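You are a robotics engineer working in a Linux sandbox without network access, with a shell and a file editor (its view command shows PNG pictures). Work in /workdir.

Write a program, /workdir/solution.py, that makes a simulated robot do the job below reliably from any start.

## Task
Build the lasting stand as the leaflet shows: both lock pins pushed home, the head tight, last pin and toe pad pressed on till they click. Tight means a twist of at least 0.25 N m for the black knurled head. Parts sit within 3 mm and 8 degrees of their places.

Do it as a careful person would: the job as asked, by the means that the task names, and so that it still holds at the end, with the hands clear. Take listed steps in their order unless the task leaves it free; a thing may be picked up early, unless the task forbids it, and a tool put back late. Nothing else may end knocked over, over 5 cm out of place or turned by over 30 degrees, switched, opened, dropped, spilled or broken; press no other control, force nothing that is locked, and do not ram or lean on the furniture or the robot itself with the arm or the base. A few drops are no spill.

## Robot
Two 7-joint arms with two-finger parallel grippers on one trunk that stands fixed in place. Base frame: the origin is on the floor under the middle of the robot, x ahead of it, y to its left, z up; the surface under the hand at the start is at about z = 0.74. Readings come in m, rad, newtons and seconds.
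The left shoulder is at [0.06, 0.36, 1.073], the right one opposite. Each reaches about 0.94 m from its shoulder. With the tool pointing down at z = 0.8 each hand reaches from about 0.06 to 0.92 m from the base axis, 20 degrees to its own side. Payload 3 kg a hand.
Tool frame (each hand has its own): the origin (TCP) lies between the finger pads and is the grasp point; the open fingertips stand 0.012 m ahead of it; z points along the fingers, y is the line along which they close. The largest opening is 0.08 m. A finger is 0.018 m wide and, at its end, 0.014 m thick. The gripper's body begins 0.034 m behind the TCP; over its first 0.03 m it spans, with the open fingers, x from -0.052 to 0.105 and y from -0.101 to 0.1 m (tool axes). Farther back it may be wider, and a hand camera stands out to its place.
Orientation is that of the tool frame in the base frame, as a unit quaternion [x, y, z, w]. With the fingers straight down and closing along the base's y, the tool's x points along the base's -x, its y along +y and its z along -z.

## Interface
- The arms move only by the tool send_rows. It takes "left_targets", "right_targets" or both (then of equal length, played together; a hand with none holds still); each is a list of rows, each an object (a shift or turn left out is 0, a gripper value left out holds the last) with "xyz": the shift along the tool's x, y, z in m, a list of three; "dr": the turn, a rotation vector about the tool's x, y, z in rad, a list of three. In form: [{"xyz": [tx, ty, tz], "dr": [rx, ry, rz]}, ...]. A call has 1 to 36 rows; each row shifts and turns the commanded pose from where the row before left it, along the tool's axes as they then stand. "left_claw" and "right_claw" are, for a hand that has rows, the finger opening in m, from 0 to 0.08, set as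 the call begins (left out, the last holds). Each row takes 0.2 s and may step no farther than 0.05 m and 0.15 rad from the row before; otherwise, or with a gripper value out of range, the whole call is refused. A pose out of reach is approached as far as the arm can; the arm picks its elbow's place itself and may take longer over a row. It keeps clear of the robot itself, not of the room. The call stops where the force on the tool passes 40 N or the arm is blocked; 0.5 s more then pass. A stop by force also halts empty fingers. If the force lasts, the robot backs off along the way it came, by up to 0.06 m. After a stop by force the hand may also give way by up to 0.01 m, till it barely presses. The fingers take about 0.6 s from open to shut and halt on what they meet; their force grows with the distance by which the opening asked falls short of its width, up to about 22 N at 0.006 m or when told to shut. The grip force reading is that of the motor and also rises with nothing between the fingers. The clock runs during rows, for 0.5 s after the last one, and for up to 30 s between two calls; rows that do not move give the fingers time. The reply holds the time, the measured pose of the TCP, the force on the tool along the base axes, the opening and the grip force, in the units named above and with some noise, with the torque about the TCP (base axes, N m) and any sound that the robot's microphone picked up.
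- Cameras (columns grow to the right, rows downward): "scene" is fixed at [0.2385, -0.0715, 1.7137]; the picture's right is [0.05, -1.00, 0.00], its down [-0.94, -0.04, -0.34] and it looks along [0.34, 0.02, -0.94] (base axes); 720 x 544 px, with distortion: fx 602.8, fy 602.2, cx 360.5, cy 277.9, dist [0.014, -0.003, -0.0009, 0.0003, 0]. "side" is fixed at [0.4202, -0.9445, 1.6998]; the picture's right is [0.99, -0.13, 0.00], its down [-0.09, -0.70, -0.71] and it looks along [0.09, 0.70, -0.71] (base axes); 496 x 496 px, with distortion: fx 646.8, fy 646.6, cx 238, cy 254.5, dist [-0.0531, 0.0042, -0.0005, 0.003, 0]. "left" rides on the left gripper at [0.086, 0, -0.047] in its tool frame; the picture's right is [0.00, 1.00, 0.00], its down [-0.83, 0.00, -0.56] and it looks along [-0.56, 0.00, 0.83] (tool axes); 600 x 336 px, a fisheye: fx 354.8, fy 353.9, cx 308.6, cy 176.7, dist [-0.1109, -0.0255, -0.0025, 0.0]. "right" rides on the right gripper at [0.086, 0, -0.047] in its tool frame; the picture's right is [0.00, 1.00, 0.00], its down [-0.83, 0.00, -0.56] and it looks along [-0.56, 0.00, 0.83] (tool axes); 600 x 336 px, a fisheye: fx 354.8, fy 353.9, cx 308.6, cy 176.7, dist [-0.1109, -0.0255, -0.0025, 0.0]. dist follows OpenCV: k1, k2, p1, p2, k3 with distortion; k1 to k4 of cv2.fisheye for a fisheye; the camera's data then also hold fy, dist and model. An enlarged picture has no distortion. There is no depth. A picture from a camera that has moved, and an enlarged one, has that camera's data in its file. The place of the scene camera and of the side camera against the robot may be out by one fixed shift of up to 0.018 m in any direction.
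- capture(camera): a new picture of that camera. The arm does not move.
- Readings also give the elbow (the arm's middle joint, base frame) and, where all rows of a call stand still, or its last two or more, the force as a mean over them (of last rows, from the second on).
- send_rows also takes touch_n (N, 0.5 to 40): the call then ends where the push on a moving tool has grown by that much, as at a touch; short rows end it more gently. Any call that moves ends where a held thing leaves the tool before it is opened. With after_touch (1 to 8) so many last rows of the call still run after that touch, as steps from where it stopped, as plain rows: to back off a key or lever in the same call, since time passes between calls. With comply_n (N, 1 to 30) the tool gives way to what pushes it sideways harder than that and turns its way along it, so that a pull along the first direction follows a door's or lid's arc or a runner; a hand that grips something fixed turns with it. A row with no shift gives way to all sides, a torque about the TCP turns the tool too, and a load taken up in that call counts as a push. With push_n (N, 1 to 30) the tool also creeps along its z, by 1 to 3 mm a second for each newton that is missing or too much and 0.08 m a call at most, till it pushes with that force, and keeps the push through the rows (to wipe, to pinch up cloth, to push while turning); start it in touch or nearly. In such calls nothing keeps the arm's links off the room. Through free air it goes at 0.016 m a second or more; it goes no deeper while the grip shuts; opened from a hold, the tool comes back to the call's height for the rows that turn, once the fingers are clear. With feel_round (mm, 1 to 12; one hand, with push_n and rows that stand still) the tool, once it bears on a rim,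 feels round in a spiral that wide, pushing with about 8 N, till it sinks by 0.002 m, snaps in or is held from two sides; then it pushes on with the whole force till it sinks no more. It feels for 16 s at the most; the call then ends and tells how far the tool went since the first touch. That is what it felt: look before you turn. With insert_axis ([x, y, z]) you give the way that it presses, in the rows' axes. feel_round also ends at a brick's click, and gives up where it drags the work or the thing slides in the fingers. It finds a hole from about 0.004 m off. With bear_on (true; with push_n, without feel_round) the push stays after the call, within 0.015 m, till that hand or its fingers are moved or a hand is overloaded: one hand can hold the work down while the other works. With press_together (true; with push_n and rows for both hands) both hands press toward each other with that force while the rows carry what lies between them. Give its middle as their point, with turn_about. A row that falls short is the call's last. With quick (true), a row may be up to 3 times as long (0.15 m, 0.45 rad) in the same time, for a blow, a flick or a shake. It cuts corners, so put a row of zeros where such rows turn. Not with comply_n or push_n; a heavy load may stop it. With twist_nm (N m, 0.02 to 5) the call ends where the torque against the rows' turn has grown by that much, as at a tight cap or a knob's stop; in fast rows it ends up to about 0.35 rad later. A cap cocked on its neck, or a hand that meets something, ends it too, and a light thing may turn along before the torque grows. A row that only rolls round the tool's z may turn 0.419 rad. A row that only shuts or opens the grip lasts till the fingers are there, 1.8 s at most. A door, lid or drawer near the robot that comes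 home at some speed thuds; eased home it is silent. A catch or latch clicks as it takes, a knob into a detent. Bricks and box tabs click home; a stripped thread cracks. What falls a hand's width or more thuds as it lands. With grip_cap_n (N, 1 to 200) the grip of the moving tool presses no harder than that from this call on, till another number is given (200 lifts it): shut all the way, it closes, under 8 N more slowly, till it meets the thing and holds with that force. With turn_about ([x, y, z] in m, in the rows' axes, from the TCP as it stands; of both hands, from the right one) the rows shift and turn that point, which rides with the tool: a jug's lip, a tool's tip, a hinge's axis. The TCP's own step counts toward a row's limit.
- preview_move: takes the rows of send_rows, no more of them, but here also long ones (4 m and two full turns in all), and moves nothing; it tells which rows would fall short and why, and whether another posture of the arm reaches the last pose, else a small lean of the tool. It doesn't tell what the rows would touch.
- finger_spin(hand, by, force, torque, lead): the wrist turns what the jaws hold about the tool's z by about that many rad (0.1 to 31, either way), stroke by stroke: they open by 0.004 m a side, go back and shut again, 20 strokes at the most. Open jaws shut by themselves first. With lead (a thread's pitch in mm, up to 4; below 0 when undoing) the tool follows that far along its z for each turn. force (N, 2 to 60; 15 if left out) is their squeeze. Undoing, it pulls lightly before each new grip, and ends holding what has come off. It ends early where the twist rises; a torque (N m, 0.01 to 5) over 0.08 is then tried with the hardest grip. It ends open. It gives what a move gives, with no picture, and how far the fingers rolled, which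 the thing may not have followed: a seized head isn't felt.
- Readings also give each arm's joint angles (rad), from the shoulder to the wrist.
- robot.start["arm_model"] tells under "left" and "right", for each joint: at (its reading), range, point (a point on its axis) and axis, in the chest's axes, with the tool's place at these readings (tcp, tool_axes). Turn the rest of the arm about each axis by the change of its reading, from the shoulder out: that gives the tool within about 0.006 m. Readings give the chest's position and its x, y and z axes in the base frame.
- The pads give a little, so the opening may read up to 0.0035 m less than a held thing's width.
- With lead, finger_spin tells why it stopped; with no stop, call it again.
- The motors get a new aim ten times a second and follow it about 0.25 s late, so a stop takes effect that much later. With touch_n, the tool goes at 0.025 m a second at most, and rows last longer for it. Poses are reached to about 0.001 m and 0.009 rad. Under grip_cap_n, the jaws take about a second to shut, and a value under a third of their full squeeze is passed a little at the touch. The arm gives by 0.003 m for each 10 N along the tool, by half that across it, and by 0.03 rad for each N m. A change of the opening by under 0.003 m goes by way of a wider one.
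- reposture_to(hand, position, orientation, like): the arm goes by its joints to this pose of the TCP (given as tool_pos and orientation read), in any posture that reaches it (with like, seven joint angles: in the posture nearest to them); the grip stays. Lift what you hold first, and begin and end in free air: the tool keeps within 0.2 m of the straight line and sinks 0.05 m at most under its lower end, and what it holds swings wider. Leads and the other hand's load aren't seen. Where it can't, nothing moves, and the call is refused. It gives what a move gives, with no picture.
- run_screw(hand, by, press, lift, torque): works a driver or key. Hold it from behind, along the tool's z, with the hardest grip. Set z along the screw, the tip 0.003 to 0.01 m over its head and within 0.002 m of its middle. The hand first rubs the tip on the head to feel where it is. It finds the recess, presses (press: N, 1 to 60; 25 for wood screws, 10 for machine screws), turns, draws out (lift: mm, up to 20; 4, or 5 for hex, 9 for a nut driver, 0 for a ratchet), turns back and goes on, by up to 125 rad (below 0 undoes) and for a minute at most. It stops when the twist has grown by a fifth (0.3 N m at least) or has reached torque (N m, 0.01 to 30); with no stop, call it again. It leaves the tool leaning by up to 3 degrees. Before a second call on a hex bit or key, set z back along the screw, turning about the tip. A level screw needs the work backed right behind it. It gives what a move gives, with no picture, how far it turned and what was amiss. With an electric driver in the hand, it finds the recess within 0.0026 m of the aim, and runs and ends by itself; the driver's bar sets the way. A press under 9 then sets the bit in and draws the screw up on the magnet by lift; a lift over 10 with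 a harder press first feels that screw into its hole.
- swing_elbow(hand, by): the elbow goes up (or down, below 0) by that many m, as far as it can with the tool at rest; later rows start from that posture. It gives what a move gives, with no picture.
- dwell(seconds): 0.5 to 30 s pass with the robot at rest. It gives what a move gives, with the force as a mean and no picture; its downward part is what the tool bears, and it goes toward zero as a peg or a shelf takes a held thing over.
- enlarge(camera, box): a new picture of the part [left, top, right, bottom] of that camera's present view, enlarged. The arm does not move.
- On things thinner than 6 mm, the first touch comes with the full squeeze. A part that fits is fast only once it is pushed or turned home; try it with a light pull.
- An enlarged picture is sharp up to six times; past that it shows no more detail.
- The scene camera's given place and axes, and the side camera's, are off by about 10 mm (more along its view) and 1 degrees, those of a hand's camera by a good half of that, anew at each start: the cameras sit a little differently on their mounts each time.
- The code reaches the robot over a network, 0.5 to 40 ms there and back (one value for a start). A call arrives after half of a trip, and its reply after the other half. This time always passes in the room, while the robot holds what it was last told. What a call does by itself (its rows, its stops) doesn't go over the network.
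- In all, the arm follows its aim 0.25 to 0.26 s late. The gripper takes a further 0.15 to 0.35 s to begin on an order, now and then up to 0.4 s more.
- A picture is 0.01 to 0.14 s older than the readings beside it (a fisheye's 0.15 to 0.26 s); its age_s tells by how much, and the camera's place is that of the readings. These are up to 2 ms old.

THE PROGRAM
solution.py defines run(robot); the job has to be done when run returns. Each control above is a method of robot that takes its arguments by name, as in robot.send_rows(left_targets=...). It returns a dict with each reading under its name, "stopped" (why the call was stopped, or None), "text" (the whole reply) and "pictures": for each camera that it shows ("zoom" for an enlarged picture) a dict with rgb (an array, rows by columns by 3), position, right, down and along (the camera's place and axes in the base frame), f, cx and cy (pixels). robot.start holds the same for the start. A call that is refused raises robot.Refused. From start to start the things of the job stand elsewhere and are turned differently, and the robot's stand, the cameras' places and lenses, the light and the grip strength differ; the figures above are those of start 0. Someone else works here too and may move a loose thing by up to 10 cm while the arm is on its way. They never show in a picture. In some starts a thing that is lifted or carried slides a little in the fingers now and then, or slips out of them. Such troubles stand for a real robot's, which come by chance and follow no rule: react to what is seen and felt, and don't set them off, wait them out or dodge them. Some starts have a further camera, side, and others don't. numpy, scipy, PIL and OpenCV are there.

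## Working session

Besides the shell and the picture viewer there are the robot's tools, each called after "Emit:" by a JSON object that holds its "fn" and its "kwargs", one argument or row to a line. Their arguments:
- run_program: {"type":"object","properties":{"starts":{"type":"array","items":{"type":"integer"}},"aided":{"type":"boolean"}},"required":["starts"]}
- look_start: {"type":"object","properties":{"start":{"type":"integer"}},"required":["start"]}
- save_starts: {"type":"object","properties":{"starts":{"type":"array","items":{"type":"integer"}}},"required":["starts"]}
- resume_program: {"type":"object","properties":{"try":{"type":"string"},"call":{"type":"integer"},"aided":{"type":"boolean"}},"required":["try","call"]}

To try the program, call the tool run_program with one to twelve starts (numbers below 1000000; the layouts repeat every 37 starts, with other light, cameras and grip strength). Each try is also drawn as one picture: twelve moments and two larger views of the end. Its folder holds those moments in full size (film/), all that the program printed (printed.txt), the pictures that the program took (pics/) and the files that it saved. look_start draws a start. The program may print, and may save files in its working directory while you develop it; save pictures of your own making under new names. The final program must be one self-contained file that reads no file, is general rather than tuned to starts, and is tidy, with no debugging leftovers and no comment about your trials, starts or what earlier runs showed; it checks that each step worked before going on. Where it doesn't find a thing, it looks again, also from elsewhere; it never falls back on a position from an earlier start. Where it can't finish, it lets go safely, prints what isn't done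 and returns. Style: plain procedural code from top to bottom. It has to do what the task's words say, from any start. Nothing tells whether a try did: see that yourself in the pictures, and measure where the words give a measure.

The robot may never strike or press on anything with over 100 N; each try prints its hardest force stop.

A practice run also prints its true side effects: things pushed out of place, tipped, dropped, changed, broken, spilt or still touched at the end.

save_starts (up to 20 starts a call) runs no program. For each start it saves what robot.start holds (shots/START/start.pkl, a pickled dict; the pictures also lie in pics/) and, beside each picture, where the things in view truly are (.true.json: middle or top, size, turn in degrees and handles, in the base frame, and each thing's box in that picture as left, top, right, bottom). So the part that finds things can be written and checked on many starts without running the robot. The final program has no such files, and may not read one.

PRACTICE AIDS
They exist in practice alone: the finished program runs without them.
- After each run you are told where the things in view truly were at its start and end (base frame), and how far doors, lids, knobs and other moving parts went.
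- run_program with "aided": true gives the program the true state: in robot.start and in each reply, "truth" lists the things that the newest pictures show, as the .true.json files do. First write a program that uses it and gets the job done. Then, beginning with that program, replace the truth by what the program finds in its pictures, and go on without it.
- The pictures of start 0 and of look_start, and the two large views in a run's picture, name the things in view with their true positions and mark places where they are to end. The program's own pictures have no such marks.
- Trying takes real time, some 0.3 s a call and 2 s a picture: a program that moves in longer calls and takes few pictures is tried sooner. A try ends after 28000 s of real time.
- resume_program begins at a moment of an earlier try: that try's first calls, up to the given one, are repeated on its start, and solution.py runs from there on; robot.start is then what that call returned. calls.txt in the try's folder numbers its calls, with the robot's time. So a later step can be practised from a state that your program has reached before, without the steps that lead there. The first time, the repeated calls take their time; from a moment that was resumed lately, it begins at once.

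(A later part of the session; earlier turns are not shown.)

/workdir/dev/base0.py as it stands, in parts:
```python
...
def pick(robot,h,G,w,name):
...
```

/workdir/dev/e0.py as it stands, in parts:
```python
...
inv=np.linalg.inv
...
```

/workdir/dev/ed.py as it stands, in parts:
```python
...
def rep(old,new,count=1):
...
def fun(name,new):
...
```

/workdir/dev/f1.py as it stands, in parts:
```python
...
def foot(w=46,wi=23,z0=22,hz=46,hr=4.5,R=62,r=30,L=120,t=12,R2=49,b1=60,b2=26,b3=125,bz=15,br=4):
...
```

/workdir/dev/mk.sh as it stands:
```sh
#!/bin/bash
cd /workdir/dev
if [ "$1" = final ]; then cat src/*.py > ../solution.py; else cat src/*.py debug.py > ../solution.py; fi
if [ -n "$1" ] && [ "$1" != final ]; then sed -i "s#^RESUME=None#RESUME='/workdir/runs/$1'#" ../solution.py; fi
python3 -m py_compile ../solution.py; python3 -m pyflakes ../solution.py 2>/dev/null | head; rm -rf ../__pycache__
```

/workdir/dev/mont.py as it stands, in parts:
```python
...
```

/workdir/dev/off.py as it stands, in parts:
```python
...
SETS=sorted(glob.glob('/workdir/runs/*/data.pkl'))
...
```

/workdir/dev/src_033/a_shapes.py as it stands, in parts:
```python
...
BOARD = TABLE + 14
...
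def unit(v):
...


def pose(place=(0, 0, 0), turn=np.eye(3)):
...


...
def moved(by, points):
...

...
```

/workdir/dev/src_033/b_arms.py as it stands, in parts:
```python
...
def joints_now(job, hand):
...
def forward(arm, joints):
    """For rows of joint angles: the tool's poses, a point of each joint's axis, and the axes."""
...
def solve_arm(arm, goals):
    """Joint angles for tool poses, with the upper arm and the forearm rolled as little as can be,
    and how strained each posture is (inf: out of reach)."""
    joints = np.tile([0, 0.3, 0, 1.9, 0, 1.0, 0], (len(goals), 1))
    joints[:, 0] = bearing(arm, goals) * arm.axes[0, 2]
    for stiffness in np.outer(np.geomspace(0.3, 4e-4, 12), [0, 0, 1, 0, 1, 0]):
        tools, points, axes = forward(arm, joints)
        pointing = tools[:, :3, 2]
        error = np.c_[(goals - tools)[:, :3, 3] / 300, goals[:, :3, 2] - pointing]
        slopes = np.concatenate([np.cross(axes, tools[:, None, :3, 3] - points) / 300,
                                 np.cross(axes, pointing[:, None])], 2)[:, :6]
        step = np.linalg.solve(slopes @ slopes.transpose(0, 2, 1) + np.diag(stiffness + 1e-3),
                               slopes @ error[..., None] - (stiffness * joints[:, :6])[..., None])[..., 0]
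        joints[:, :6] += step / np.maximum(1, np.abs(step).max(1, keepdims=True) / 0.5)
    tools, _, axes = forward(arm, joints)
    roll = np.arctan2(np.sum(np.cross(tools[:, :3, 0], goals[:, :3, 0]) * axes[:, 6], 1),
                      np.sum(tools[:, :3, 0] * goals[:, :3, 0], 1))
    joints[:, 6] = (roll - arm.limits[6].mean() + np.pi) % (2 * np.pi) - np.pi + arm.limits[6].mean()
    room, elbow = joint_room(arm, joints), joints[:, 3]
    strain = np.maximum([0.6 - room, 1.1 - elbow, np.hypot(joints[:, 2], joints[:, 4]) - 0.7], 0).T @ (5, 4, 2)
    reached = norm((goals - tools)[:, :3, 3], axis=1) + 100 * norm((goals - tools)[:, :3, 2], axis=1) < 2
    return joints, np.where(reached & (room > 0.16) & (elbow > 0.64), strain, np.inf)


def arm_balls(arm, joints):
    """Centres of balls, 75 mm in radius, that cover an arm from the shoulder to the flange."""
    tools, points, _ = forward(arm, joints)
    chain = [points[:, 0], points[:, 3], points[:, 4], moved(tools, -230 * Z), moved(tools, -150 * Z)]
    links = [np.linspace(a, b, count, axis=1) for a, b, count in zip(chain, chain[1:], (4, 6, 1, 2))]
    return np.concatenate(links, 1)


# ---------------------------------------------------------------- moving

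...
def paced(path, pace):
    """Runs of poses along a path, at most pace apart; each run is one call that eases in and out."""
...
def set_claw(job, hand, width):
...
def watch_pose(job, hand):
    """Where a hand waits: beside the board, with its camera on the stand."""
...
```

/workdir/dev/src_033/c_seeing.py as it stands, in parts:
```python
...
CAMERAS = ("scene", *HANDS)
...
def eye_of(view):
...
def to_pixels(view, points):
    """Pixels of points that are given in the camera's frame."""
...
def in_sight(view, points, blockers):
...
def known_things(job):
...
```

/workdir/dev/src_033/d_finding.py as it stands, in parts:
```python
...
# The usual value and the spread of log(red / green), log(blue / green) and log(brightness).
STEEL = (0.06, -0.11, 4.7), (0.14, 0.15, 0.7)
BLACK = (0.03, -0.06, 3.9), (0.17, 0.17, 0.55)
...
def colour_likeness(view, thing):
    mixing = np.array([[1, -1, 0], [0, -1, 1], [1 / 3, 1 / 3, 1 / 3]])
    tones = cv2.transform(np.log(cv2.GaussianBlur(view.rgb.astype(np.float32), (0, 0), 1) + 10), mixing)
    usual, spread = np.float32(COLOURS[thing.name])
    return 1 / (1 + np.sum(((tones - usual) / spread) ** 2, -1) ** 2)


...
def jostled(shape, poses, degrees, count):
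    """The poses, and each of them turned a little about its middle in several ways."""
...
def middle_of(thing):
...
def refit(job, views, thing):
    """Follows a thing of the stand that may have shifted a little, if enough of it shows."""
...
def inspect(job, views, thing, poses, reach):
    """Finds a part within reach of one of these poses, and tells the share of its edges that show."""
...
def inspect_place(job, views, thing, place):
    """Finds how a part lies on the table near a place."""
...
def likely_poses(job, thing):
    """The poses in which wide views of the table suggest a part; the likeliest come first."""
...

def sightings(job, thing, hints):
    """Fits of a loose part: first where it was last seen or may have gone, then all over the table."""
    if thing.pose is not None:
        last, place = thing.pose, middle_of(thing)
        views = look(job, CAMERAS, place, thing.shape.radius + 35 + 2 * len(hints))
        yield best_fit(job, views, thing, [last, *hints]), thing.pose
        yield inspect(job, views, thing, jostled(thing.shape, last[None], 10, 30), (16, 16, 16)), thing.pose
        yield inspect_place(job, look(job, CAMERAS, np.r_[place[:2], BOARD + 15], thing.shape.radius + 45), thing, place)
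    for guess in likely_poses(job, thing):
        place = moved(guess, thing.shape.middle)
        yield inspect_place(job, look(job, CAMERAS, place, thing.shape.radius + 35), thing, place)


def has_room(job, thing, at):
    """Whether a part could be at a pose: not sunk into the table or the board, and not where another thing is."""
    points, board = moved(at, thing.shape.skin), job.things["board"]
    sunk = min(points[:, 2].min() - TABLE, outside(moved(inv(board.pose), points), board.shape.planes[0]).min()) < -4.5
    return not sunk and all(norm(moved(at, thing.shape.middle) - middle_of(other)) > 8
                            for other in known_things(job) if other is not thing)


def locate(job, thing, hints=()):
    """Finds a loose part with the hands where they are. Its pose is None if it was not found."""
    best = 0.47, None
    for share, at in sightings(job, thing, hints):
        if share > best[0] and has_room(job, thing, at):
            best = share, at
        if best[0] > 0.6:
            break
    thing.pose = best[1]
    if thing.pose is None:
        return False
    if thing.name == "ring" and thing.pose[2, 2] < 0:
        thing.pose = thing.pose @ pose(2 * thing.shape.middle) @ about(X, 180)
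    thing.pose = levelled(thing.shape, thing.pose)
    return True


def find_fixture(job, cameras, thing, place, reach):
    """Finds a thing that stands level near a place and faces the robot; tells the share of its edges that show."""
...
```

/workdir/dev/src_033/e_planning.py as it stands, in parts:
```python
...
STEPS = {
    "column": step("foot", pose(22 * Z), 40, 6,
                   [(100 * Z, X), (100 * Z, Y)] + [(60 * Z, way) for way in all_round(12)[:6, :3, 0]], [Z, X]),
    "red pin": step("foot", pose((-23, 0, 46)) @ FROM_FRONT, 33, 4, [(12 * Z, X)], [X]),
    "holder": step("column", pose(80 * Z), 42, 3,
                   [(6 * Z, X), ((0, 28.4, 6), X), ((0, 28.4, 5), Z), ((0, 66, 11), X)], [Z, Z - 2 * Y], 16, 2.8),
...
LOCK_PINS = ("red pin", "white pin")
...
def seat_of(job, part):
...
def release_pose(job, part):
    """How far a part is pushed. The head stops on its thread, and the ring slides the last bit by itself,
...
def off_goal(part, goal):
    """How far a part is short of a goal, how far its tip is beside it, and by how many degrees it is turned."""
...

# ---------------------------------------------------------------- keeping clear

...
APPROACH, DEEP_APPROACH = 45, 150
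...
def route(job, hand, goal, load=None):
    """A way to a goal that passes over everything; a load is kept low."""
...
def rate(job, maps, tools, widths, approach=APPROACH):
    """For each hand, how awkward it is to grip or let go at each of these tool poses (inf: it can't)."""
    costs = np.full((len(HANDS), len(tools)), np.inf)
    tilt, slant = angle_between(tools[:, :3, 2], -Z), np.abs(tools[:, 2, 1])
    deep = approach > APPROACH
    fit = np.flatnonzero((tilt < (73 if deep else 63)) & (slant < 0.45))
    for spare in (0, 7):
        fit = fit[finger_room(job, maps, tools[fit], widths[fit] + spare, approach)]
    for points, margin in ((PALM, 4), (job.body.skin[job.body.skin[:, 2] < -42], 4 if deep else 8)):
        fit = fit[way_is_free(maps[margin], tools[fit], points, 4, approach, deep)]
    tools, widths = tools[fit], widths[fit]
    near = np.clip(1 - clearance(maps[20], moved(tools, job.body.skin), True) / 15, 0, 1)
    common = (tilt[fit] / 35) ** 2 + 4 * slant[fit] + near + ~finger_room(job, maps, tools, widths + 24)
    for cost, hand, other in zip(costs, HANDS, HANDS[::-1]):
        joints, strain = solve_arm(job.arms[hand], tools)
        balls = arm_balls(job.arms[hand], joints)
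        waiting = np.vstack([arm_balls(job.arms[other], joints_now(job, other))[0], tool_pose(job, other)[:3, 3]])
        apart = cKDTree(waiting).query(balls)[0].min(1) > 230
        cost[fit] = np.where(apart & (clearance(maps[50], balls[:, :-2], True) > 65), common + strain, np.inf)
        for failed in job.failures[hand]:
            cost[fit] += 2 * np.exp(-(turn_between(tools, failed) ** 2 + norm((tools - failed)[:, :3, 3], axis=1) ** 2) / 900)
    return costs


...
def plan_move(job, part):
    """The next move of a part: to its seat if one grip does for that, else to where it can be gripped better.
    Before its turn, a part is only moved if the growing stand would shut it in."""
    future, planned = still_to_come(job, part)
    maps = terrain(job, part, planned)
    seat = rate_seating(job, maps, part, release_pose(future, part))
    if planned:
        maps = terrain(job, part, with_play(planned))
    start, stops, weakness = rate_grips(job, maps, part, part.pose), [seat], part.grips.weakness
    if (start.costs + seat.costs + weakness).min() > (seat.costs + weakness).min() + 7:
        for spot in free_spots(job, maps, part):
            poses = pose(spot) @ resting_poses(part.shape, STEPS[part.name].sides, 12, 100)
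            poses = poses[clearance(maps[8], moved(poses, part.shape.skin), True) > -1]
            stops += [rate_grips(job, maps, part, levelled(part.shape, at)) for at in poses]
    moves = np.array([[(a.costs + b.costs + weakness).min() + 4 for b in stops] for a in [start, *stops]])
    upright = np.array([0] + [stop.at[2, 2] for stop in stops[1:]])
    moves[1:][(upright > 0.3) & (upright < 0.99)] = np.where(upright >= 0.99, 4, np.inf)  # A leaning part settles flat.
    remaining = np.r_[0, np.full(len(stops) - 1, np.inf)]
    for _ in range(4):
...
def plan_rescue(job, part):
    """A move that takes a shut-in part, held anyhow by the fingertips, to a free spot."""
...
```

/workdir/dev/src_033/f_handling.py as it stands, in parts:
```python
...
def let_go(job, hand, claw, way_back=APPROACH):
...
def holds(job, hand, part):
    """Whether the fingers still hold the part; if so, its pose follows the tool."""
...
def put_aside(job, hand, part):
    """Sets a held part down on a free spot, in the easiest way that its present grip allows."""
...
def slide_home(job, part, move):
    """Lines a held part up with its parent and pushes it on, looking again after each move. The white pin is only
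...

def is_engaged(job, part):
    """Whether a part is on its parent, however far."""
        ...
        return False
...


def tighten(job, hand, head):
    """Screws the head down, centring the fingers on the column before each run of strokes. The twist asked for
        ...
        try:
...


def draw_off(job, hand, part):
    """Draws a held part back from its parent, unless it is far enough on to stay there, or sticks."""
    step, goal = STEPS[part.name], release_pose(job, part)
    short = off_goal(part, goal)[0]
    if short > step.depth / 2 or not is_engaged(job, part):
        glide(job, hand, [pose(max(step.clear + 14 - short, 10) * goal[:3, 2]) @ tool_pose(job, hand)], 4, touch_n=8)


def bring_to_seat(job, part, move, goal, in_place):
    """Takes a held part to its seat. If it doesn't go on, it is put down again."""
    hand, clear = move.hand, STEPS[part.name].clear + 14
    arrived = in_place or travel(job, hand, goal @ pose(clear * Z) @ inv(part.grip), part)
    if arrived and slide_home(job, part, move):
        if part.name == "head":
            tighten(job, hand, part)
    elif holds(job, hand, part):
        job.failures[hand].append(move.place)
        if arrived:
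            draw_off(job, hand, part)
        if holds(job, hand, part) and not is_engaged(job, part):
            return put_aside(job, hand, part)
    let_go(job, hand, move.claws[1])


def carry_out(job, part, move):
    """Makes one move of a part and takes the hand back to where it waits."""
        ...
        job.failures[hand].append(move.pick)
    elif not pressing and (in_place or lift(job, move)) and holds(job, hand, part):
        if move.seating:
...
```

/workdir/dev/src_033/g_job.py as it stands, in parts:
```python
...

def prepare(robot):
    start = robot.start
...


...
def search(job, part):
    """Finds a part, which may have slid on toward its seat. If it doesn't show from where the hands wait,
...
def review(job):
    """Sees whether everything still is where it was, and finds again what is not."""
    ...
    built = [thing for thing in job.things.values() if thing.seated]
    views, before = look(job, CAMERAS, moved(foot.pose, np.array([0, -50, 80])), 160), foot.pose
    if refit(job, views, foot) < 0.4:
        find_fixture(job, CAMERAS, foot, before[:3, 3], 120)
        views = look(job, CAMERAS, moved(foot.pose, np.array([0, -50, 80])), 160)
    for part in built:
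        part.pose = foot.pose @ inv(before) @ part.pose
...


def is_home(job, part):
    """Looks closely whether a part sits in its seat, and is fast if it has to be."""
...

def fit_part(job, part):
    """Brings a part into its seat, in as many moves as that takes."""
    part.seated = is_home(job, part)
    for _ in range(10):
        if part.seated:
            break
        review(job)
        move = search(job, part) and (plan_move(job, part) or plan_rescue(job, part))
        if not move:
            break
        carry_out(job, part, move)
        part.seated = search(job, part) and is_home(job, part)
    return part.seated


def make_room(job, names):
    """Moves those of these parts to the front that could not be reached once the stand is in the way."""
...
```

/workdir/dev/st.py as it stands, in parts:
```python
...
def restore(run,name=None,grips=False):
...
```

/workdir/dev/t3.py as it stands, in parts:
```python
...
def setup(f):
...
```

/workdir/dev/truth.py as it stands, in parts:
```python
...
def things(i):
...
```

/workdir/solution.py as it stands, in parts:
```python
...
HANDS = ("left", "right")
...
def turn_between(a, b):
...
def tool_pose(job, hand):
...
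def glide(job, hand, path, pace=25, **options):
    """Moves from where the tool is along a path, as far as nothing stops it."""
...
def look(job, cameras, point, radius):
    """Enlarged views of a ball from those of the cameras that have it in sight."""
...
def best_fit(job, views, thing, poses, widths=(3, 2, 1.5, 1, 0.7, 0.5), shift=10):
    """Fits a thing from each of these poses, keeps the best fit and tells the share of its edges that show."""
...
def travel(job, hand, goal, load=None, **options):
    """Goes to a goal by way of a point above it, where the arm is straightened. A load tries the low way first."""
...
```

```bash
cd /workdir && ls runs/034_start143/v_03*; python3 dev/mont.py /tmp/m1.png 2 0.55 runs/034_start131/v_0281_holder.jpg runs/034_start131/v_0298_homeholder.jpg runs/034_start135/v_0874_pickpad.jpg $(ls runs/034_start143/v_03*_arm.jpg | sed -n 5p) runs/034_start143/v_0377_homearm.jpg; grep -n -B3 -A8 " 281\.\| 28[2-9]\." runs/034_start131/calls.txt | cut -c1-200 | head -30; awk '$1>=350 && $1<=378' runs/034_start143/log.txt | cut -c1-170
```

```text
runs/034_start143/v_0307_homeredpin.jpg
runs/034_start143/v_0307_homering.jpg
runs/034_start143/v_0343_arm.jpg
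runs/034_start143/v_0350_arm.jpg
runs/034_start143/v_0353_arm.jpg
runs/034_start143/v_0359_arm.jpg
runs/034_start143/v_0363_arm.jpg
runs/034_start143/v_0377_homearm.jpg
runs/034_start143/v_0395_arm.jpg
runs/034_start143/v_0397_arm.jpg
214-214 258.8 s send_rows
215-215 258.8 s enlarge
216-216 258.9 s enlarge
217:217 281.8 s send_rows
218:218 281.8 s enlarge
219:219 281.9 s enlarge
220:220 284.6 s send_rows
221:221 286.7 s send_rows
222-222 292.3 s send_rows
223-223 294.8 s reposture_to
224-224 296.0 s send_rows
225-225 298.3 s send_rows
226-226 298.4 s enlarge
227-227 298.4 s enlarge
228-228 298.5 s enlarge
229-229 298.6 s enlarge
  350   held sh 0.84 0.75 slid [ 0.   0.  -0.1] [0.1 0.  0. ] off [23.1  0.6  0.1] F [-0.1 -0.5 -2.8]
  353      send_r l 2.00 stopped in row 14 (left hand F [ 0.5  0.7 -3.1] op 22.0 
  353   held sh 0.82 0.77 slid [-0.1 -0.2  0.4] [ 0.  -0.   0.1] off [12.5  0.5  0.1] F [ 0.5  0.7 -3.1]
  359   held sh 0.82 0.73 slid [ 0.   0.2 -0.2] [ 0.1  0.2 -0.1] off [7.4 1.1 0.5] F [ 1.5  1.  -1.9]
  363      send_r l 2.67 stopped in row 7 (left hand) F [ 0.9 -0.4 -1.3] op 22.0 
  363   held sh 0.83 0.73 slid [ 0.4  0.  -0.6] [ 0.   0.1 -0.1] off [1.1 0.2 0.3] F [ 0.9 -0.4 -1.3]
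  374      repost l  None F [ 0.  -0.2  0.4] op 38.0 
  377 locate arm [  0 -67 141] z[-0.   0.1  1. ] 0.75
  377 NOT HOME arm [2.3 9.9 6.6] 0.94 False real 637
  377 fixture foot 0.62 [730.9 125.2]
  377 locate arm [  0 -67 141] z[-0.   0.1  1. ] 0.75
  377 PLAN arm left seat [ -0.  -37.5  17.4] w22 9>6 [16. 16.]
```

View /tmp/m1.png

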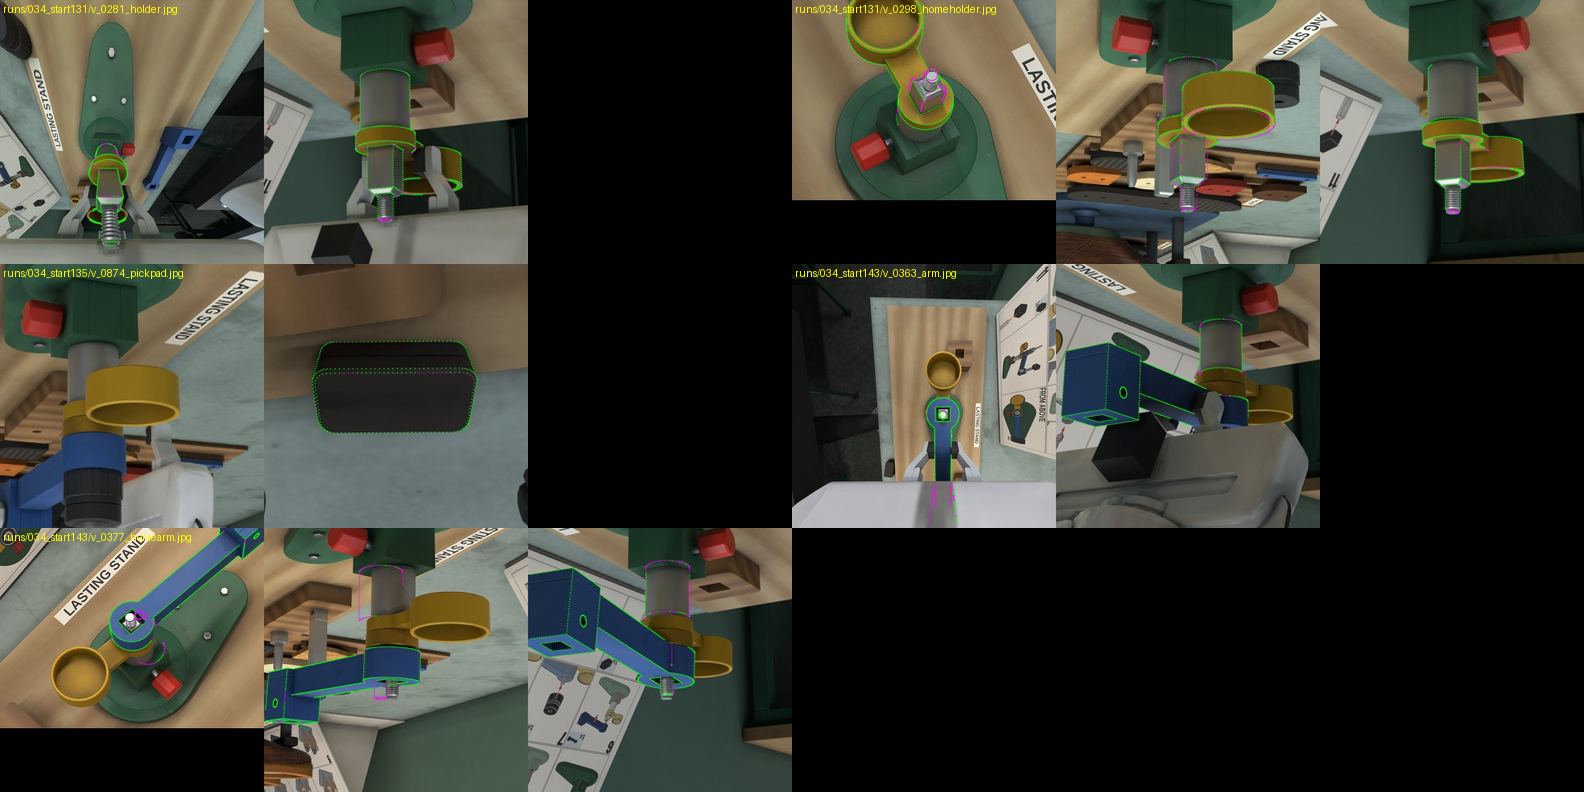

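```bash
cd /workdir/dev && export OMP_NUM_THREADS=1 OPENBLAS_NUM_THREADS=1; awk '$2>=362 && $2<=378' ../runs/034_start143/calls.txt | head -14 | tr '\n' ';'; ls ../runs/034_start143/film | tr '\n' ' '; cat > /tmp/a.py <<'E'
import sys; sys.path.insert(0,'/workdir/dev')
from st import *
np.set_printoptions(precision=1,suppress=True,linewidth=200)
job=restore('034_start143','st_0307.pkl',['arm']); t=job.things['arm']
m=plan_move(job,t); h=m.hand
print(m.place[:3,2],m.place[:3,0],m.claws)
t.pose=seat_of(job,t)
tool=m.place@pose(-45*Z)
q=solve_arm(job.arms[h],np.array([m.place,tool]))[0]; print(q)
job.reading[h+'_tool_pos']=tool[:3,3]/1000; job.reading[h+'_orientation']=Rotation.from_matrix(tool[:3,:3]).as_quat(); job.reading[h+'_joint angles']=q[1]; job.reading[h+'_opening']=.038
r=np.array(route(job,h,watch_pose(job,h)))
B=job.things['board'].pose[:3,3]
for p in next(paced([tool,*r],42))[:8]: print(p[:3,3]-B,p[:3,2],p[:3,0])
print('---')
job=restore('034_start135','st_0863.pkl',['pad']); t=job.things['pad']; m=plan_move(job,t); B=job.things['board'].pose[:3,3]
print(m.pick[:3,3]-B,m.pick[:3,0],m.pick[:3,1]); L=job.things['leaflet']; print(L.pose[:3,3]-B,np.degrees(np.arctan2(L.pose[1,0],L.pose[0,0])), middle_of(L)); print(job.things['tray'].pose[:3,3]-B)
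print(solve_arm(job.arms['right'],m.pick[None]))
E
python3 /tmp/a.py; grep -E "fixture" ../runs/034_start135/log.txt; awk '$1>=881 && $1<=1012' ../runs/034_start135/log.txt | grep -E "send_r|locate" | uniq | cut -c1-170
```

```text
271 363.1 s send_rows;272 363.2 s enlarge;273 363.2 s enlarge;274 365.5 s send_rows;275 367.7 s send_rows;276 372.2 s send_rows;277 374.3 s reposture_to;278 375.5 s send_rows;279 377.8 s send_rows;280 377.8 s enlarge;281 377.9 s enlarge;282 378.0 s enlarge;00_0s.png 01_32s.png 02_62s.png 03_111s.png 04_144s.png 05_191s.png 06_257s.png 07_322s.png 08_400s.png 09_587s.png 10_769s.png 11_935s.png [ 0.   0.5 -0.9] [-0.   0.9  0.5] [38. 38.]
[[ 0.7  1.  -0.2  1.  -0.3  1.4 -1. ]
 [ 0.7  1.  -0.2  0.8 -0.3  1.6 -1. ]]
[  0.  -75.9 181.5] [ 0.   0.5 -0.9] [-0.   0.9  0.5]
[ -5.9 -63.9 184. ] [ 0.   0.5 -0.9] [-0.   0.9  0.5]
[-17.8 -39.9 188.9] [ 0.   0.5 -0.9] [-0.   0.9  0.5]
[-35.6  -3.9 196.3] [ 0.   0.4 -0.9] [-0.1  0.9  0.4]
[-53.4  32.1 203.7] [ 0.1  0.4 -0.9] [-0.1  0.9  0.3]
[-71.2  68.1 211.1] [ 0.1  0.3 -1. ] [-0.1  0.9  0.3]
[-89.1 104.1 218.5] [ 0.1  0.2 -1. ] [-0.2  1.   0.2]
[-106.9  140.1  225.9] [ 0.1  0.2 -1. ] [-0.2  1.   0.1]
---
[ 124.4 -235.3   13.9] [-1.   0.1 -0. ] [0.1 1.  0. ]
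[309.5  98.9 -14.3] 7.5297016056635275 [914.8 162.  873.4]
[ 199.2 -574.5  -14.1]
(array([[ 0.3,  0.9, -0. ,  1.5, -0. ,  0.8,  0.4]]), array([0.]))
   12 fixture foot 0.68 [630.1  48.2]
   49 fixture leaflet 0.51 [937.  161.6]
   49 fixture tray 0.55 [ 823.7 -505.5]
   49 fixture leaflet 0.51 [937.  161.7]
   49 fixture tray 0.56 [ 824.  -505.5]
  163 fixture leaflet 0.82 [934.7 164.6]
  163 fixture tray 0.58 [ 824.6 -505.4]
  220 fixture tray 0.56 [ 824.4 -508.8]
  881 locate pad [ 124 -235    8] z[-0.  0.  1.] 0.87
  881 locate pad [ 124 -235    8] z[0. 0. 1.] 0.86
  892      send_r r 6 stopped in row 8 (right hand F [-0.1 -0.1  0. ] op 72.1 
  900 locate pad [ 124 -235    9] z[0. 0. 1.] 0.90
  910      send_r r 6 stopped in row 8 (right hand F [ 0.2  0.7 -0.4] op 72.0 
  919 locate pad [ 124 -235    9] z[ 0. -0.  1.] 0.87
  919 locate pad [ 124 -235    9] z[0. 0. 1.] 0.86
  930      send_r r 6 stopped in row 10 (right han F [-0.5 -0.2  0.1] op 72.0 
  941 locate pad [ 124 -235    8] z[ 0. -0.  1.] 0.82
  941 locate pad [ 124 -235    8] z[0. 0. 1.] 0.84
  961 locate pad [ 124 -235    8] z[0. 0. 1.] 0.91
  982 locate pad [ 124 -235    8] z[ 0. -0.  1.] 0.91
 1000      send_r r  stopped in row 12 (right hand): the held thing left the tool; the commanded pose is now the measured one heard: thud F [-0.7  0.3  2. ] op 0.0 
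 1011 locate pad [  90 -209   20] z[-0.  -0.4  0.9] 0.74
```

```bash
cd /workdir && ls runs/034_start135/film | tr '\n' ' '; ls runs/034_start135/v_09*; python3 dev/mont.py /tmp/m1.png 2 0.6 runs/034_start135/film/10_*.png runs/034_start135/film/00_*.png $(ls runs/034_start135/v_09*pick* | sed -n '3,4p'); grep -n "def gripper_shapes" -A16 dev/src/a_shapes.py
```

```text
00_0s.png 01_32s.png 02_69s.png 03_117s.png 04_171s.png 05_258s.png 06_323s.png 07_447s.png 08_646s.png 09_802s.png 10_1108s.png 11_1174s.png runs/034_start135/v_0912_pickpad.jpg
runs/034_start135/v_0932_pickpad.jpg
runs/034_start135/v_0954_pickpad.jpg
runs/034_start135/v_0975_pickpad.jpg
217:def gripper_shapes():
218-    """The gripper's body in the tool frame, and the finger on its +y side with the pad at y = 0."""
219-    palm = np.vstack([oblong(40, 204, -34), slab(56, 204, -105, -60)])
220-    stalk = np.vstack([oblong(16, 16, -100, (28, 0)), oblong(16, 16, -84, (28, 0)), slab(16, 16, -82, -64, (85, 0))])
221-    body = [palm, slab(24, 32, -80, -44, (-40, 0)), stalk, slab(35, 34, -80, -48, (93, 0)),
222-            lathed((45, -105), (45, -293), sides=12), slab(50, 180, -150, -108)]
223-    finger = [slab(18, 14, -4, 12, (0, 7)), np.vstack([oblong(18, 10, -4, (0, 9)), slab(21, 16, -34, -24, (0, 18))])]
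224-    return make_shape(body, [], 20, 18), make_shape(finger, [], 5, 7)
```

View /tmp/m1.png

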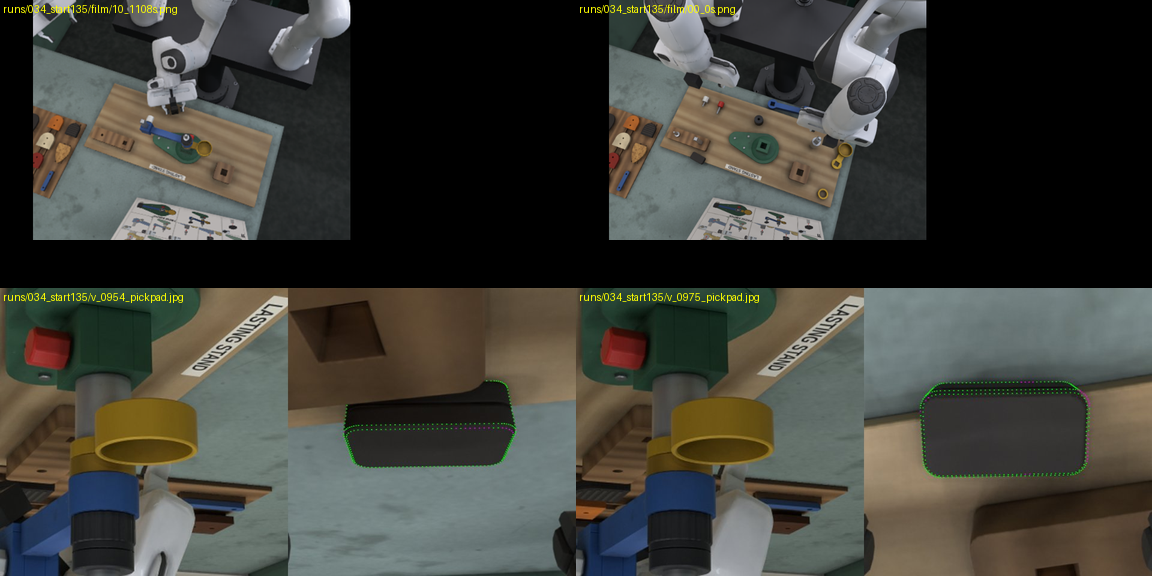

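```bash
cd /workdir/dev && awk '$2>=855 && $2<=875' ../runs/034_start135/calls.txt | tr '\n' ';'; ./mk.sh 034_start135/st_0863.pkl; cat >> ../solution.py <<'E'
def build(job):
    part=job.things['pad']; m=plan_move(job,part); h=m.hand; back=pose(-45*Z)
    show=lambda tag,g:print(tag,(tool_pose(job,h)-g)[:3,3],'%.1f'%turn_between(tool_pose(job,h),g),job.reading[h+'_wrist_force'],job.reading[h+'_ft_torque'],job.reading[h+'_joint angles'])
    print(travel(job,h,m.pick@back,claw=m.claws[0])); show('above',m.pick)
    p=part.pose; print(best_fit(job, look(job, HANDS, middle_of(part), part.shape.radius + 15), part, [p]),(part.pose-p)[:3,3],turn_between(p,part.pose))
    for b in (35,30,25,20,15,10,5,0):
        r=glide(job,h,[m.pick@pose(-b*Z)],2,touch_n=6,rests=2); show('%d %s'%(b,str(r['stopped'])[:20]),m.pick)
        if r['stopped']: break
    for c in ('scene','left'): cv2.imwrite('c_%s.png'%c,look(job,[c],m.pick[:3,3]+90*Z,200)[0].rgb[...,::-1])
E
```

```text
563 857.0 s send_rows;564 859.9 s reposture_to;565 861.1 s send_rows;566 863.2 s send_rows;567 863.2 s enlarge;568 863.3 s enlarge;569 863.4 s enlarge;570 863.4 s enlarge;571 863.5 s enlarge;572 863.5 s enlarge;573 863.7 s enlarge;574 863.8 s enlarge;575 863.9 s enlarge;576 864.0 s enlarge;577 864.1 s enlarge;578 864.1 s enlarge;579 865.0 s enlarge;580 865.0 s enlarge;581 865.1 s enlarge;582 865.1 s enlarge;583 865.2 s enlarge;584 865.2 s enlarge;585 869.6 s send_rows;586 871.5 s send_rows;587 871.6 s enlarge;588 871.6 s enlarge;589 873.2 s send_rows;590 874.3 s send_rows;
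```

Emit:
{"fn": "resume_program", "kwargs": {
  "try": "034_start135",
  "call": 566
}}

```text
start 135: the program ran to its end; ended at 880 s after 6 calls; force stops 0; side effects: jack post is still touched; picture: runs/035_start135/film.png
truly, at the start (base frame, m): steel column middle [0.547, 0.25, 0.823], turned -26.0 degrees; red lock pin middle [0.525, -0.17, 0.765], turned -90.0 degrees; yellow tack holder middle [0.552, 0.368, 0.765], turned -15.0 degrees; brass height ring middle [0.716, 0.338, 0.76], turned -136.0 degrees; blue toe arm middle [0.424, 0.109, 0.761], turned 95.0 degrees; square toe post middle [0.69, -0.18, 0.801], turned -90.0 degrees; white lock pin middle [0.52, -0.24, 0.765], turned -90.0 degrees; black knurled head middle [0.522, 0.007, 0.77], turned -63.0 degrees; steel last pin middle [0.69, -0.28, 0.792], turned -90.0 degrees; rubber toe pad middle [0.749, -0.169, 0.763], turned 171.0 degrees; green cast foot middle [0.625, 0.021, 0.785], turned -90.0 degrees; stand kit board middle [0.605, 0.02, 0.759], turned -90.0 degrees; stand leaflet middle [0.936, 0.164, 0.873], turned -83.0 degrees
truly, at the end (base frame, m): steel column middle [0.624, 0.064, 0.846], turned -90.0 degrees; red lock pin middle [0.605, 0.065, 0.799], turned -89.0 degrees; yellow tack holder middle [0.625, 0.1, 0.868], turned -91.0 degrees; brass height ring middle [0.624, 0.063, 0.872], turned -49.0 degrees; blue toe arm middle [0.624, -0.01, 0.898], turned -91.0 degrees; square toe post middle [0.623, -0.087, 0.928], turned 90.0 degrees; white lock pin middle [0.604, -0.086, 0.902], turned -91.0 degrees; black knurled head middle [0.624, 0.063, 0.916], turned -168.0 degrees; steel last pin middle [0.625, 0.062, 0.95], turned -122.0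 degrees; rubber toe pad middle [0.749, -0.169, 0.763], turned 171.0 degrees; stand kit board middle [0.605, 0.02, 0.759], turned -90.0 degrees; black heel top piece middle [0.707, -0.407, 0.759], turned 0.0 degrees; left-foot cork filler middle [0.813, -0.407, 0.757], turned 0.0 degrees; green cast foot middle [0.625, 0.021, 0.785], turned -90.0 degrees; blue shank middle [0.925, -0.407, 0.757], turned 0.0 degrees; cream heel lift middle [0.783, -0.488, 0.758], turned 0.0 degrees
True
above [ 1.   0.1 47.8] 0.5 [0.0, 0.4, 0.2] [-0.03, -0.01, -0.01] [0.29, 0.836, -0.026, 1.485, 0.019, 0.812, 0.412]
0.8877839905091802 [-0.8  0.8  1.5] 0.7471811283944367
35 None [ 3.7 -1.9 43.1] 0.8 [-0.2, -0.5, -0.3] [0.01, -0.01, -0.04] [0.281, 0.85, -0.019, 1.475, 0.026, 0.805, 0.4]
30 stopped in row 4 (ri [ 4.8 -1.5 43.5] 0.8 [0.0, 0.0, 0.5] [-0.02, -0.01, -0.02] [0.281, 0.852, -0.021, 1.471, 0.026, 0.806, 0.405]
CRASH IndexError('list index out of range') build:1764 < _go:1755 < run:1746
```

```bash
cd /workdir/dev && export OMP_NUM_THREADS=1 OPENBLAS_NUM_THREADS=1; cat > /tmp/a.py <<'E'
import sys; sys.path.insert(0,'/workdir/dev')
from st import *
job=restore('034_start135','st_0863.pkl')
for h in HANDS:
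    T,p,a=forward(job.arms[h],np.array([[0.281, 0.852, -0.021, 1.471, 0.026, 0.806, 0.405]])); print(h,a[0,5].round(2),p[0,3].round(),p[0,4].round(),p[0,5].round(),p[0,6].round(),T[0,:3,3].round())
print(moved(job.things['post'].pose,95*Z))
E
python3 /tmp/a.py; sed -n '/^def in_sight/,/^def unknown/p' src/c_seeing.py; python3 -c "
import cv2,numpy as np
a=cv2.imread('/workdir/start0/pics/000_scene.png'); b=cv2.imread('/workdir/runs/034_start135/film/00_0s.png'); print(a.shape,b.shape)
b=cv2.resize(b,None,fx=544/b.shape[0],fy=544/b.shape[0]); cv2.imwrite('/tmp/m1.png',np.hstack([a,b[:544]]))"
```

```text
left [ 0.25  0.97 -0.  ] [ 341.  281. 1219.] [ 667.  195. 1017.] [ 667.  195. 1017.] [753. 172. 911.] [754. 172. 811.]
right [-0.25  0.97  0.  ] [ 341. -281. 1219.] [ 667. -195. 1017.] [ 667. -195. 1017.] [ 753. -173.  911.] [ 754. -172.  811.]
[622.58 -89.71 976.09]
def in_sight(view, points, blockers):
    eye = eye_of(view)
    pixels = to_pixels(view, moved(inv(eye), points))
    seen = np.all((pixels > 3) & (pixels < np.array(view.rgb.shape[1::-1]) - 4), 1)
    rays = unit(points - eye[:3, 3])
    for blocker in view.grippers + blockers:
        toward = moved(blocker.pose, blocker.shape.middle) - eye[:3, 3]
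        near = seen & (toward @ toward - (rays @ toward) ** 2 < blocker.shape.radius ** 2)
        if near.any():
            back = inv(blocker.pose)
            seen[near] = ~hidden(moved(back, points[near]), moved(back, eye[:3, 3]), blocker.shape)
    return seen


def known_things(job):
    return [thing for thing in job.things.values() if thing.pose is not None]


def visible_edges(job, view, thing):
    numbers = outline(thing.shape, (inv(thing.pose) @ eye_of(view))[:3, 3])
    return numbers[in_sight(view, moved(thing.pose, thing.shape.points[numbers]), known_things(job))]


def match_edges(view, thing, numbers):
    """For edge points of a thing: their places, the direction across each, how far along that direction
    the picture's nearest like edge lies, how unlike it is in all, and the length that each stands for."""
    eye = eye_of(view)
    relative = inv(eye) @ thing.pose
    points = moved(relative, thing.shape.points[numbers])
    pixels = to_pixels(view, points)
    across = np.cross(unit(points), thing.shape.along[numbers] @ relative[:3, :3].T)
    normals = unit(across[:, :2])
    distance, nearest = view.tree.query(edge_keys(pixels, normals, 6))
    size = points[:, 2] / view.f * norm(unit(across)[:, :2], axis=1)
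    miss = np.sum((view.edges[nearest] - pixels) * normals, 1) * size
    return (moved(eye, points), unit(across) @ eye[:3, :3].T, miss,
            np.maximum(np.abs(miss), (distance - 2) * size), thing.shape.length[numbers] * norm(across, axis=1))


def unknown(owner, shift, degrees, pivot=np.eye(4), prior=None):
(544, 720, 3) (400, 640, 3)
```

View /tmp/m1.png

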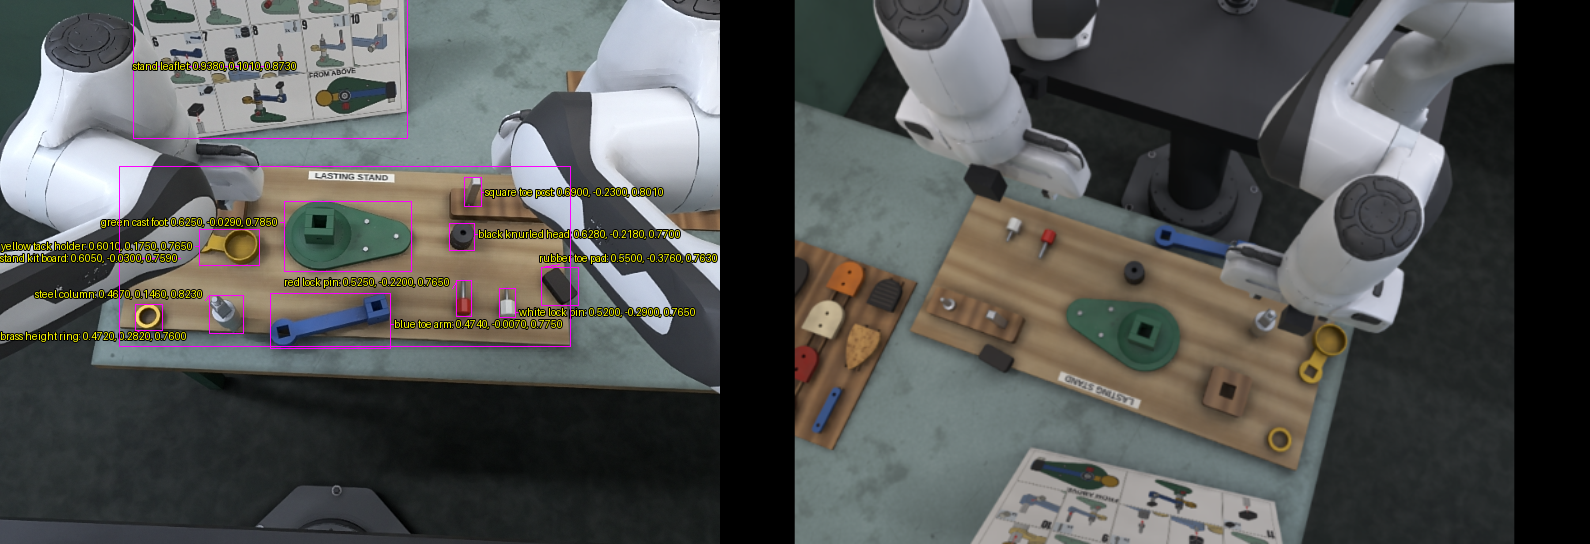

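```bash
cd /workdir/dev && export OMP_NUM_THREADS=1 OPENBLAS_NUM_THREADS=1; cat > /tmp/e.py <<'E'
import sys; sys.path.insert(0,'/workdir/dev')
from ed import *
fun('arm_balls','''def arm_balls(arm, joints):
    """Centres of balls, 75 mm in radius, that cover the housing on the inner side of a forearm,
    and the arm from the shoulder to the flange."""
    tools, points, axes = forward(arm, joints)
    chain = [points[:, 0], points[:, 3], points[:, 4], moved(tools, -230 * Z), moved(tools, -150 * Z)]
    links = [np.linspace(a, b, count, axis=1) for a, b, count in zip(chain, chain[1:], (4, 6, 1, 2))]
    housing = links[1][:, -3:] - 85 * np.sign(arm.points[0, 1]) * axes[:, 5:6]
    return np.concatenate([housing, *links], 1)
''')
rep('''        waiting = np.vstack([arm_balls(job.arms[other], joints_now(job, other))[0], tool_pose(job, other)[:3, 3]])
        apart = cKDTree(waiting).query(balls)[0].min(1) > 230
''','''        waiting = np.vstack([arm_balls(job.arms[other], joints_now(job, other))[0, 3:], tool_pose(job, other)[:3, 3]])
        apart = cKDTree(waiting).query(balls[:, 3:])[0].min(1) > 230
''')
rep('''    strain = np.maximum([0.6 - room, 1.1 - elbow, np.hypot(joints[:, 2], joints[:, 4]) - 0.7], 0).T @ (5, 4, 2)
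''','''    excess = [0.6 - room, 1.1 - elbow, np.hypot(joints[:, 2], joints[:, 4]) - 0.7, np.minimum(0.3 - joints[:, 5], 0.4)]
    strain = np.maximum(excess, 0).T @ (5, 4, 2, 8)
''')
rep('''    if (start.costs + seat.costs + weakness).min() > (seat.costs + weakness).min() + 7:
''','''    tolerated = 100 if is_engaged(job, part) else 7
    if (start.costs + seat.costs + weakness).min() > (seat.costs + weakness).min() + tolerated:
''')
src=open('src/f_handling.py').read(); i=src.index('def is_engaged'); j=src.index('def tighten'); eng=src[i:j]
open('src/f_handling.py','w').write(src[:i]+src[j:])
rep('''# ---------------------------------------------------------------- keeping clear''',eng+'''# ---------------------------------------------------------------- keeping clear''')
fun('lift','''def draw_off(job, hand, part):
    """Draws a held part back from its parent along their axis, unless it sticks."""
    goal = release_pose(job, part)
    way = max(STEPS[part.name].clear + 14 - off_goal(part, goal)[0], 10) * goal[:3, 2]
    return not glide(job, hand, [pose(way) @ tool_pose(job, hand)], 4, touch_n=10)["stopped"]


def lift(job, part, move):
    """Takes a gripped part up, or off its parent; after a deep approach it goes back the way the hand came.
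    If it snags, the hand lets go."""
    hand, tool = move.hand, tool_pose(job, move.hand)
    if is_engaged(job, part):
        freed = draw_off(job, hand, part)
    elif move.approach == APPROACH:
        freed = not glide(job, hand, [pose(28 * Z) @ tool], 5)["stopped"]
    else:
        freed = not glide(job, hand, [tool @ pose(-move.approach * Z)], 4, touch_n=10)["stopped"]
    if not freed:
        set_claw(job, hand, move.claws[0])
        glide(job, hand, [tool @ pose(-move.approach * Z)], 8)
    return freed
''')
src=open('src/f_handling.py').read(); i=src.rindex('def draw_off'); j=src.index('def bring_to_seat')
open('src/f_handling.py','w').write(src[:i]+src[j:])
fun('bring_to_seat','''def bring_to_seat(job, part, move, goal, in_place):
    """Takes a held part to its seat. If it doesn't go on far enough to stay there, it is put down again."""
    hand, step = move.hand, STEPS[part.name]
    arrived = in_place or travel(job, hand, goal @ pose((step.clear + 14) * Z) @ inv(part.grip), part)
    if arrived and slide_home(job, part, move):
        if part.name == "head":
            tighten(job, hand, part)
    elif holds(job, hand, part):
        job.failures[hand].append(move.place)
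        stays = is_engaged(job, part) and off_goal(part, release_pose(job, part))[0] < step.depth / 2
        if arrived and not stays:
            draw_off(job, hand, part)
        if holds(job, hand, part) and not is_engaged(job, part):
            return put_aside(job, hand, part)
    let_go(job, hand, move.claws[1])
''')
rep('lift(job, move))','lift(job, part, move))')
rep('''    views, before = look(job, CAMERAS, moved(foot.pose, np.array([0, -50, 80])), 160), foot.pose
    if refit(job, views, foot) < 0.4:
        find_fixture(job, CAMERAS, foot, before[:3, 3], 120)
        views = look(job, CAMERAS, moved(foot.pose, np.array([0, -50, 80])), 160)
''','''    views, before = look(job, CAMERAS, moved(foot.pose, STAND_MIDDLE), 160), foot.pose
    share, nearby = refit(job, views, foot), foot.pose
    if share < 0.55:
        find_fixture(job, CAMERAS, foot, before[:3, 3], 120)
        views = look(job, CAMERAS, moved((foot.pose + before) / 2, STAND_MIDDLE), 180)
        if refit(job, views, foot) <= share:
            foot.pose = nearby
''')
rep('''def prepare(robot):''','''STAND_MIDDLE = np.array([0, -50, 80])


def prepare(robot):''')
fun('fit_part','''def fit_part(job, part):
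    """Brings a part into its seat, in as many moves as that takes."""
    part.seated = is_home(job, part)
    for _ in range(12):
        if part.seated:
            break
        review(job)
        found = search(job, part)
        part.seated = is_home(job, part)
        move = found and not part.seated and (plan_move(job, part) or plan_rescue(job, part))
        if not move:
            break
        carry_out(job, part, move)
        part.seated = search(job, part) and is_home(job, part)
    return part.seated
''')
fun('sightings','''def sightings(job, thing, hints):
    """Fits of a loose part, each with the views it was made in: first where the part was last seen
    or may have gone, then all over the table."""
    if thing.pose is not None:
        last, place = thing.pose, middle_of(thing)
        views = look(job, CAMERAS, place, thing.shape.radius + 35 + 2 * len(hints))
        yield best_fit(job, views, thing, [last, *hints]), thing.pose, views
        yield inspect(job, views, thing, jostled(thing.shape, last[None], 10, 30), (16, 16, 16)), thing.pose, views
        views = look(job, CAMERAS, np.r_[place[:2], BOARD + 15], thing.shape.radius + 45)
        yield *inspect_place(job, views, thing, place), views
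    for guess in likely_poses(job, thing):
        place = moved(guess, thing.shape.middle)
        views = look(job, CAMERAS, place, thing.shape.radius + 35)
        yield *inspect_place(job, views, thing, place), views


def face_tone(job, views, thing, at):
    """The usual colour of the pixels in which a part's faces would show at a pose."""
    points, normals = moved(at, thing.shape.skin), thing.shape.normals @ at[:3, :3].T
    others, colours = [other for other in known_things(job) if other is not thing], [[[128, 128, 128]]]
    for view in views:
        eye = eye_of(view)
        seen = (np.sum(unit(eye[:3, 3] - points) * normals, 1) > 0.3) & in_sight(view, points, others)
        colours.append(view.rgb[tuple(np.int32(to_pixels(view, moved(inv(eye), points[seen])).round()).T[::-1])])
    return np.median(np.log(np.vstack(colours) + 10.0) @ TONES.T, 0)


def has_colour(job, views, thing, at):
    """Whether what shows at a pose is coloured like a part; this alone tells the two lock pins apart."""
    return thing.name not in LOCK_PINS or (face_tone(job, views, thing, at)[0] > 0.4) == (thing.name == "red pin")
''')
rep('''    for share, at in sightings(job, thing, hints):
        if share > best[0] and has_room(job, thing, at):''','''    for share, at, views in sightings(job, thing, hints):
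        if share > best[0] and has_room(job, thing, at) and has_colour(job, views, thing, at):''')
rep('''    mixing = np.array([[1, -1, 0], [0, -1, 1], [1 / 3, 1 / 3, 1 / 3]])
    tones = cv2.transform(np.log(cv2.GaussianBlur(view.rgb.astype(np.float32), (0, 0), 1) + 10), mixing)''','''    tones = cv2.transform(np.log(cv2.GaussianBlur(view.rgb.astype(np.float32), (0, 0), 1) + 10), TONES)''')
rep('''STEEL = (''','''TONES = np.array([[1, -1, 0], [0, -1, 1], [1 / 3, 1 / 3, 1 / 3]])
STEEL = (''')
E
python3 /tmp/e.py; grep -n "let_go(job" src/*.py; ./mk.sh; sed -n '/^def views_of/,/^[a-z]/p' off.py; head -12 t3.py; cat > /tmp/a.py <<'E'
import sys; sys.path.insert(0,'/workdir/dev')
from t8 import *
d,job=setup(SETS[0]); print(d.keys(), [ (k,type(v)) for k,v in d.items()][:0]); print(set(x[0] for x in d['shots']) if 'shots' in d else '')
E
python3 /tmp/a.py
```

```text
src/f_handling.py:24:def let_go(job, hand, claw, way_back=APPROACH):
src/f_handling.py:118:    let_go(job, hand, claw)
src/f_handling.py:263:    let_go(job, hand, move.claws[1])
def views_of(job,d,name,cam=None): return [v for s in d['shots'] if s['name'].startswith(name) and cam in(None,s['cam']) for v in view_of(job,s)]
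def draw(job,v,things,size=500,text=''):
from t1 import *

C=pickle.load(open('cal1.pkl','rb'))
def setup(f):
    d=load(f); job=mkjob(d); m,job.things['foot'].pose,job.things['board'].pose=C[d['id']]
    for k in m: job.mounts[k].pose=m[k]
    job.things['label'].pose=job.things['board'].pose; return d,job
def shapefit(build,par,cases,widths=(6,4,3,2,1,1,.7,.5),free=None):
    par=dict(par)
    for w in widths:
        m=build(**par); dP=[]; ky=lambda m:np.c_[m.points,(m.faces[0]+m.faces[1])*10,np.abs(m.along)*10]
        for n in par:
dict_keys(['shots', 'truth', 'start', 'id', 'S']) []Traceback (most recent call last):
  File "/tmp/a.py", line 3, in <module>
    d,job=setup(SETS[0]); print(d.keys(), [ (k,type(v)) for k,v in d.items()][:0]); print(set(x[0] for x in d['shots']) if 'shots' in d else '')
                                                                                          ~~~^^^^^^^^^^^^^^^^^^^^^^^^^^
  File "/tmp/a.py", line 3, in <genexpr>
    d,job=setup(SETS[0]); print(d.keys(), [ (k,type(v)) for k,v in d.items()][:0]); print(set(x[0] for x in d['shots']) if 'shots' in d else '')
                                                                                              ~^^^
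KeyError: 0
```

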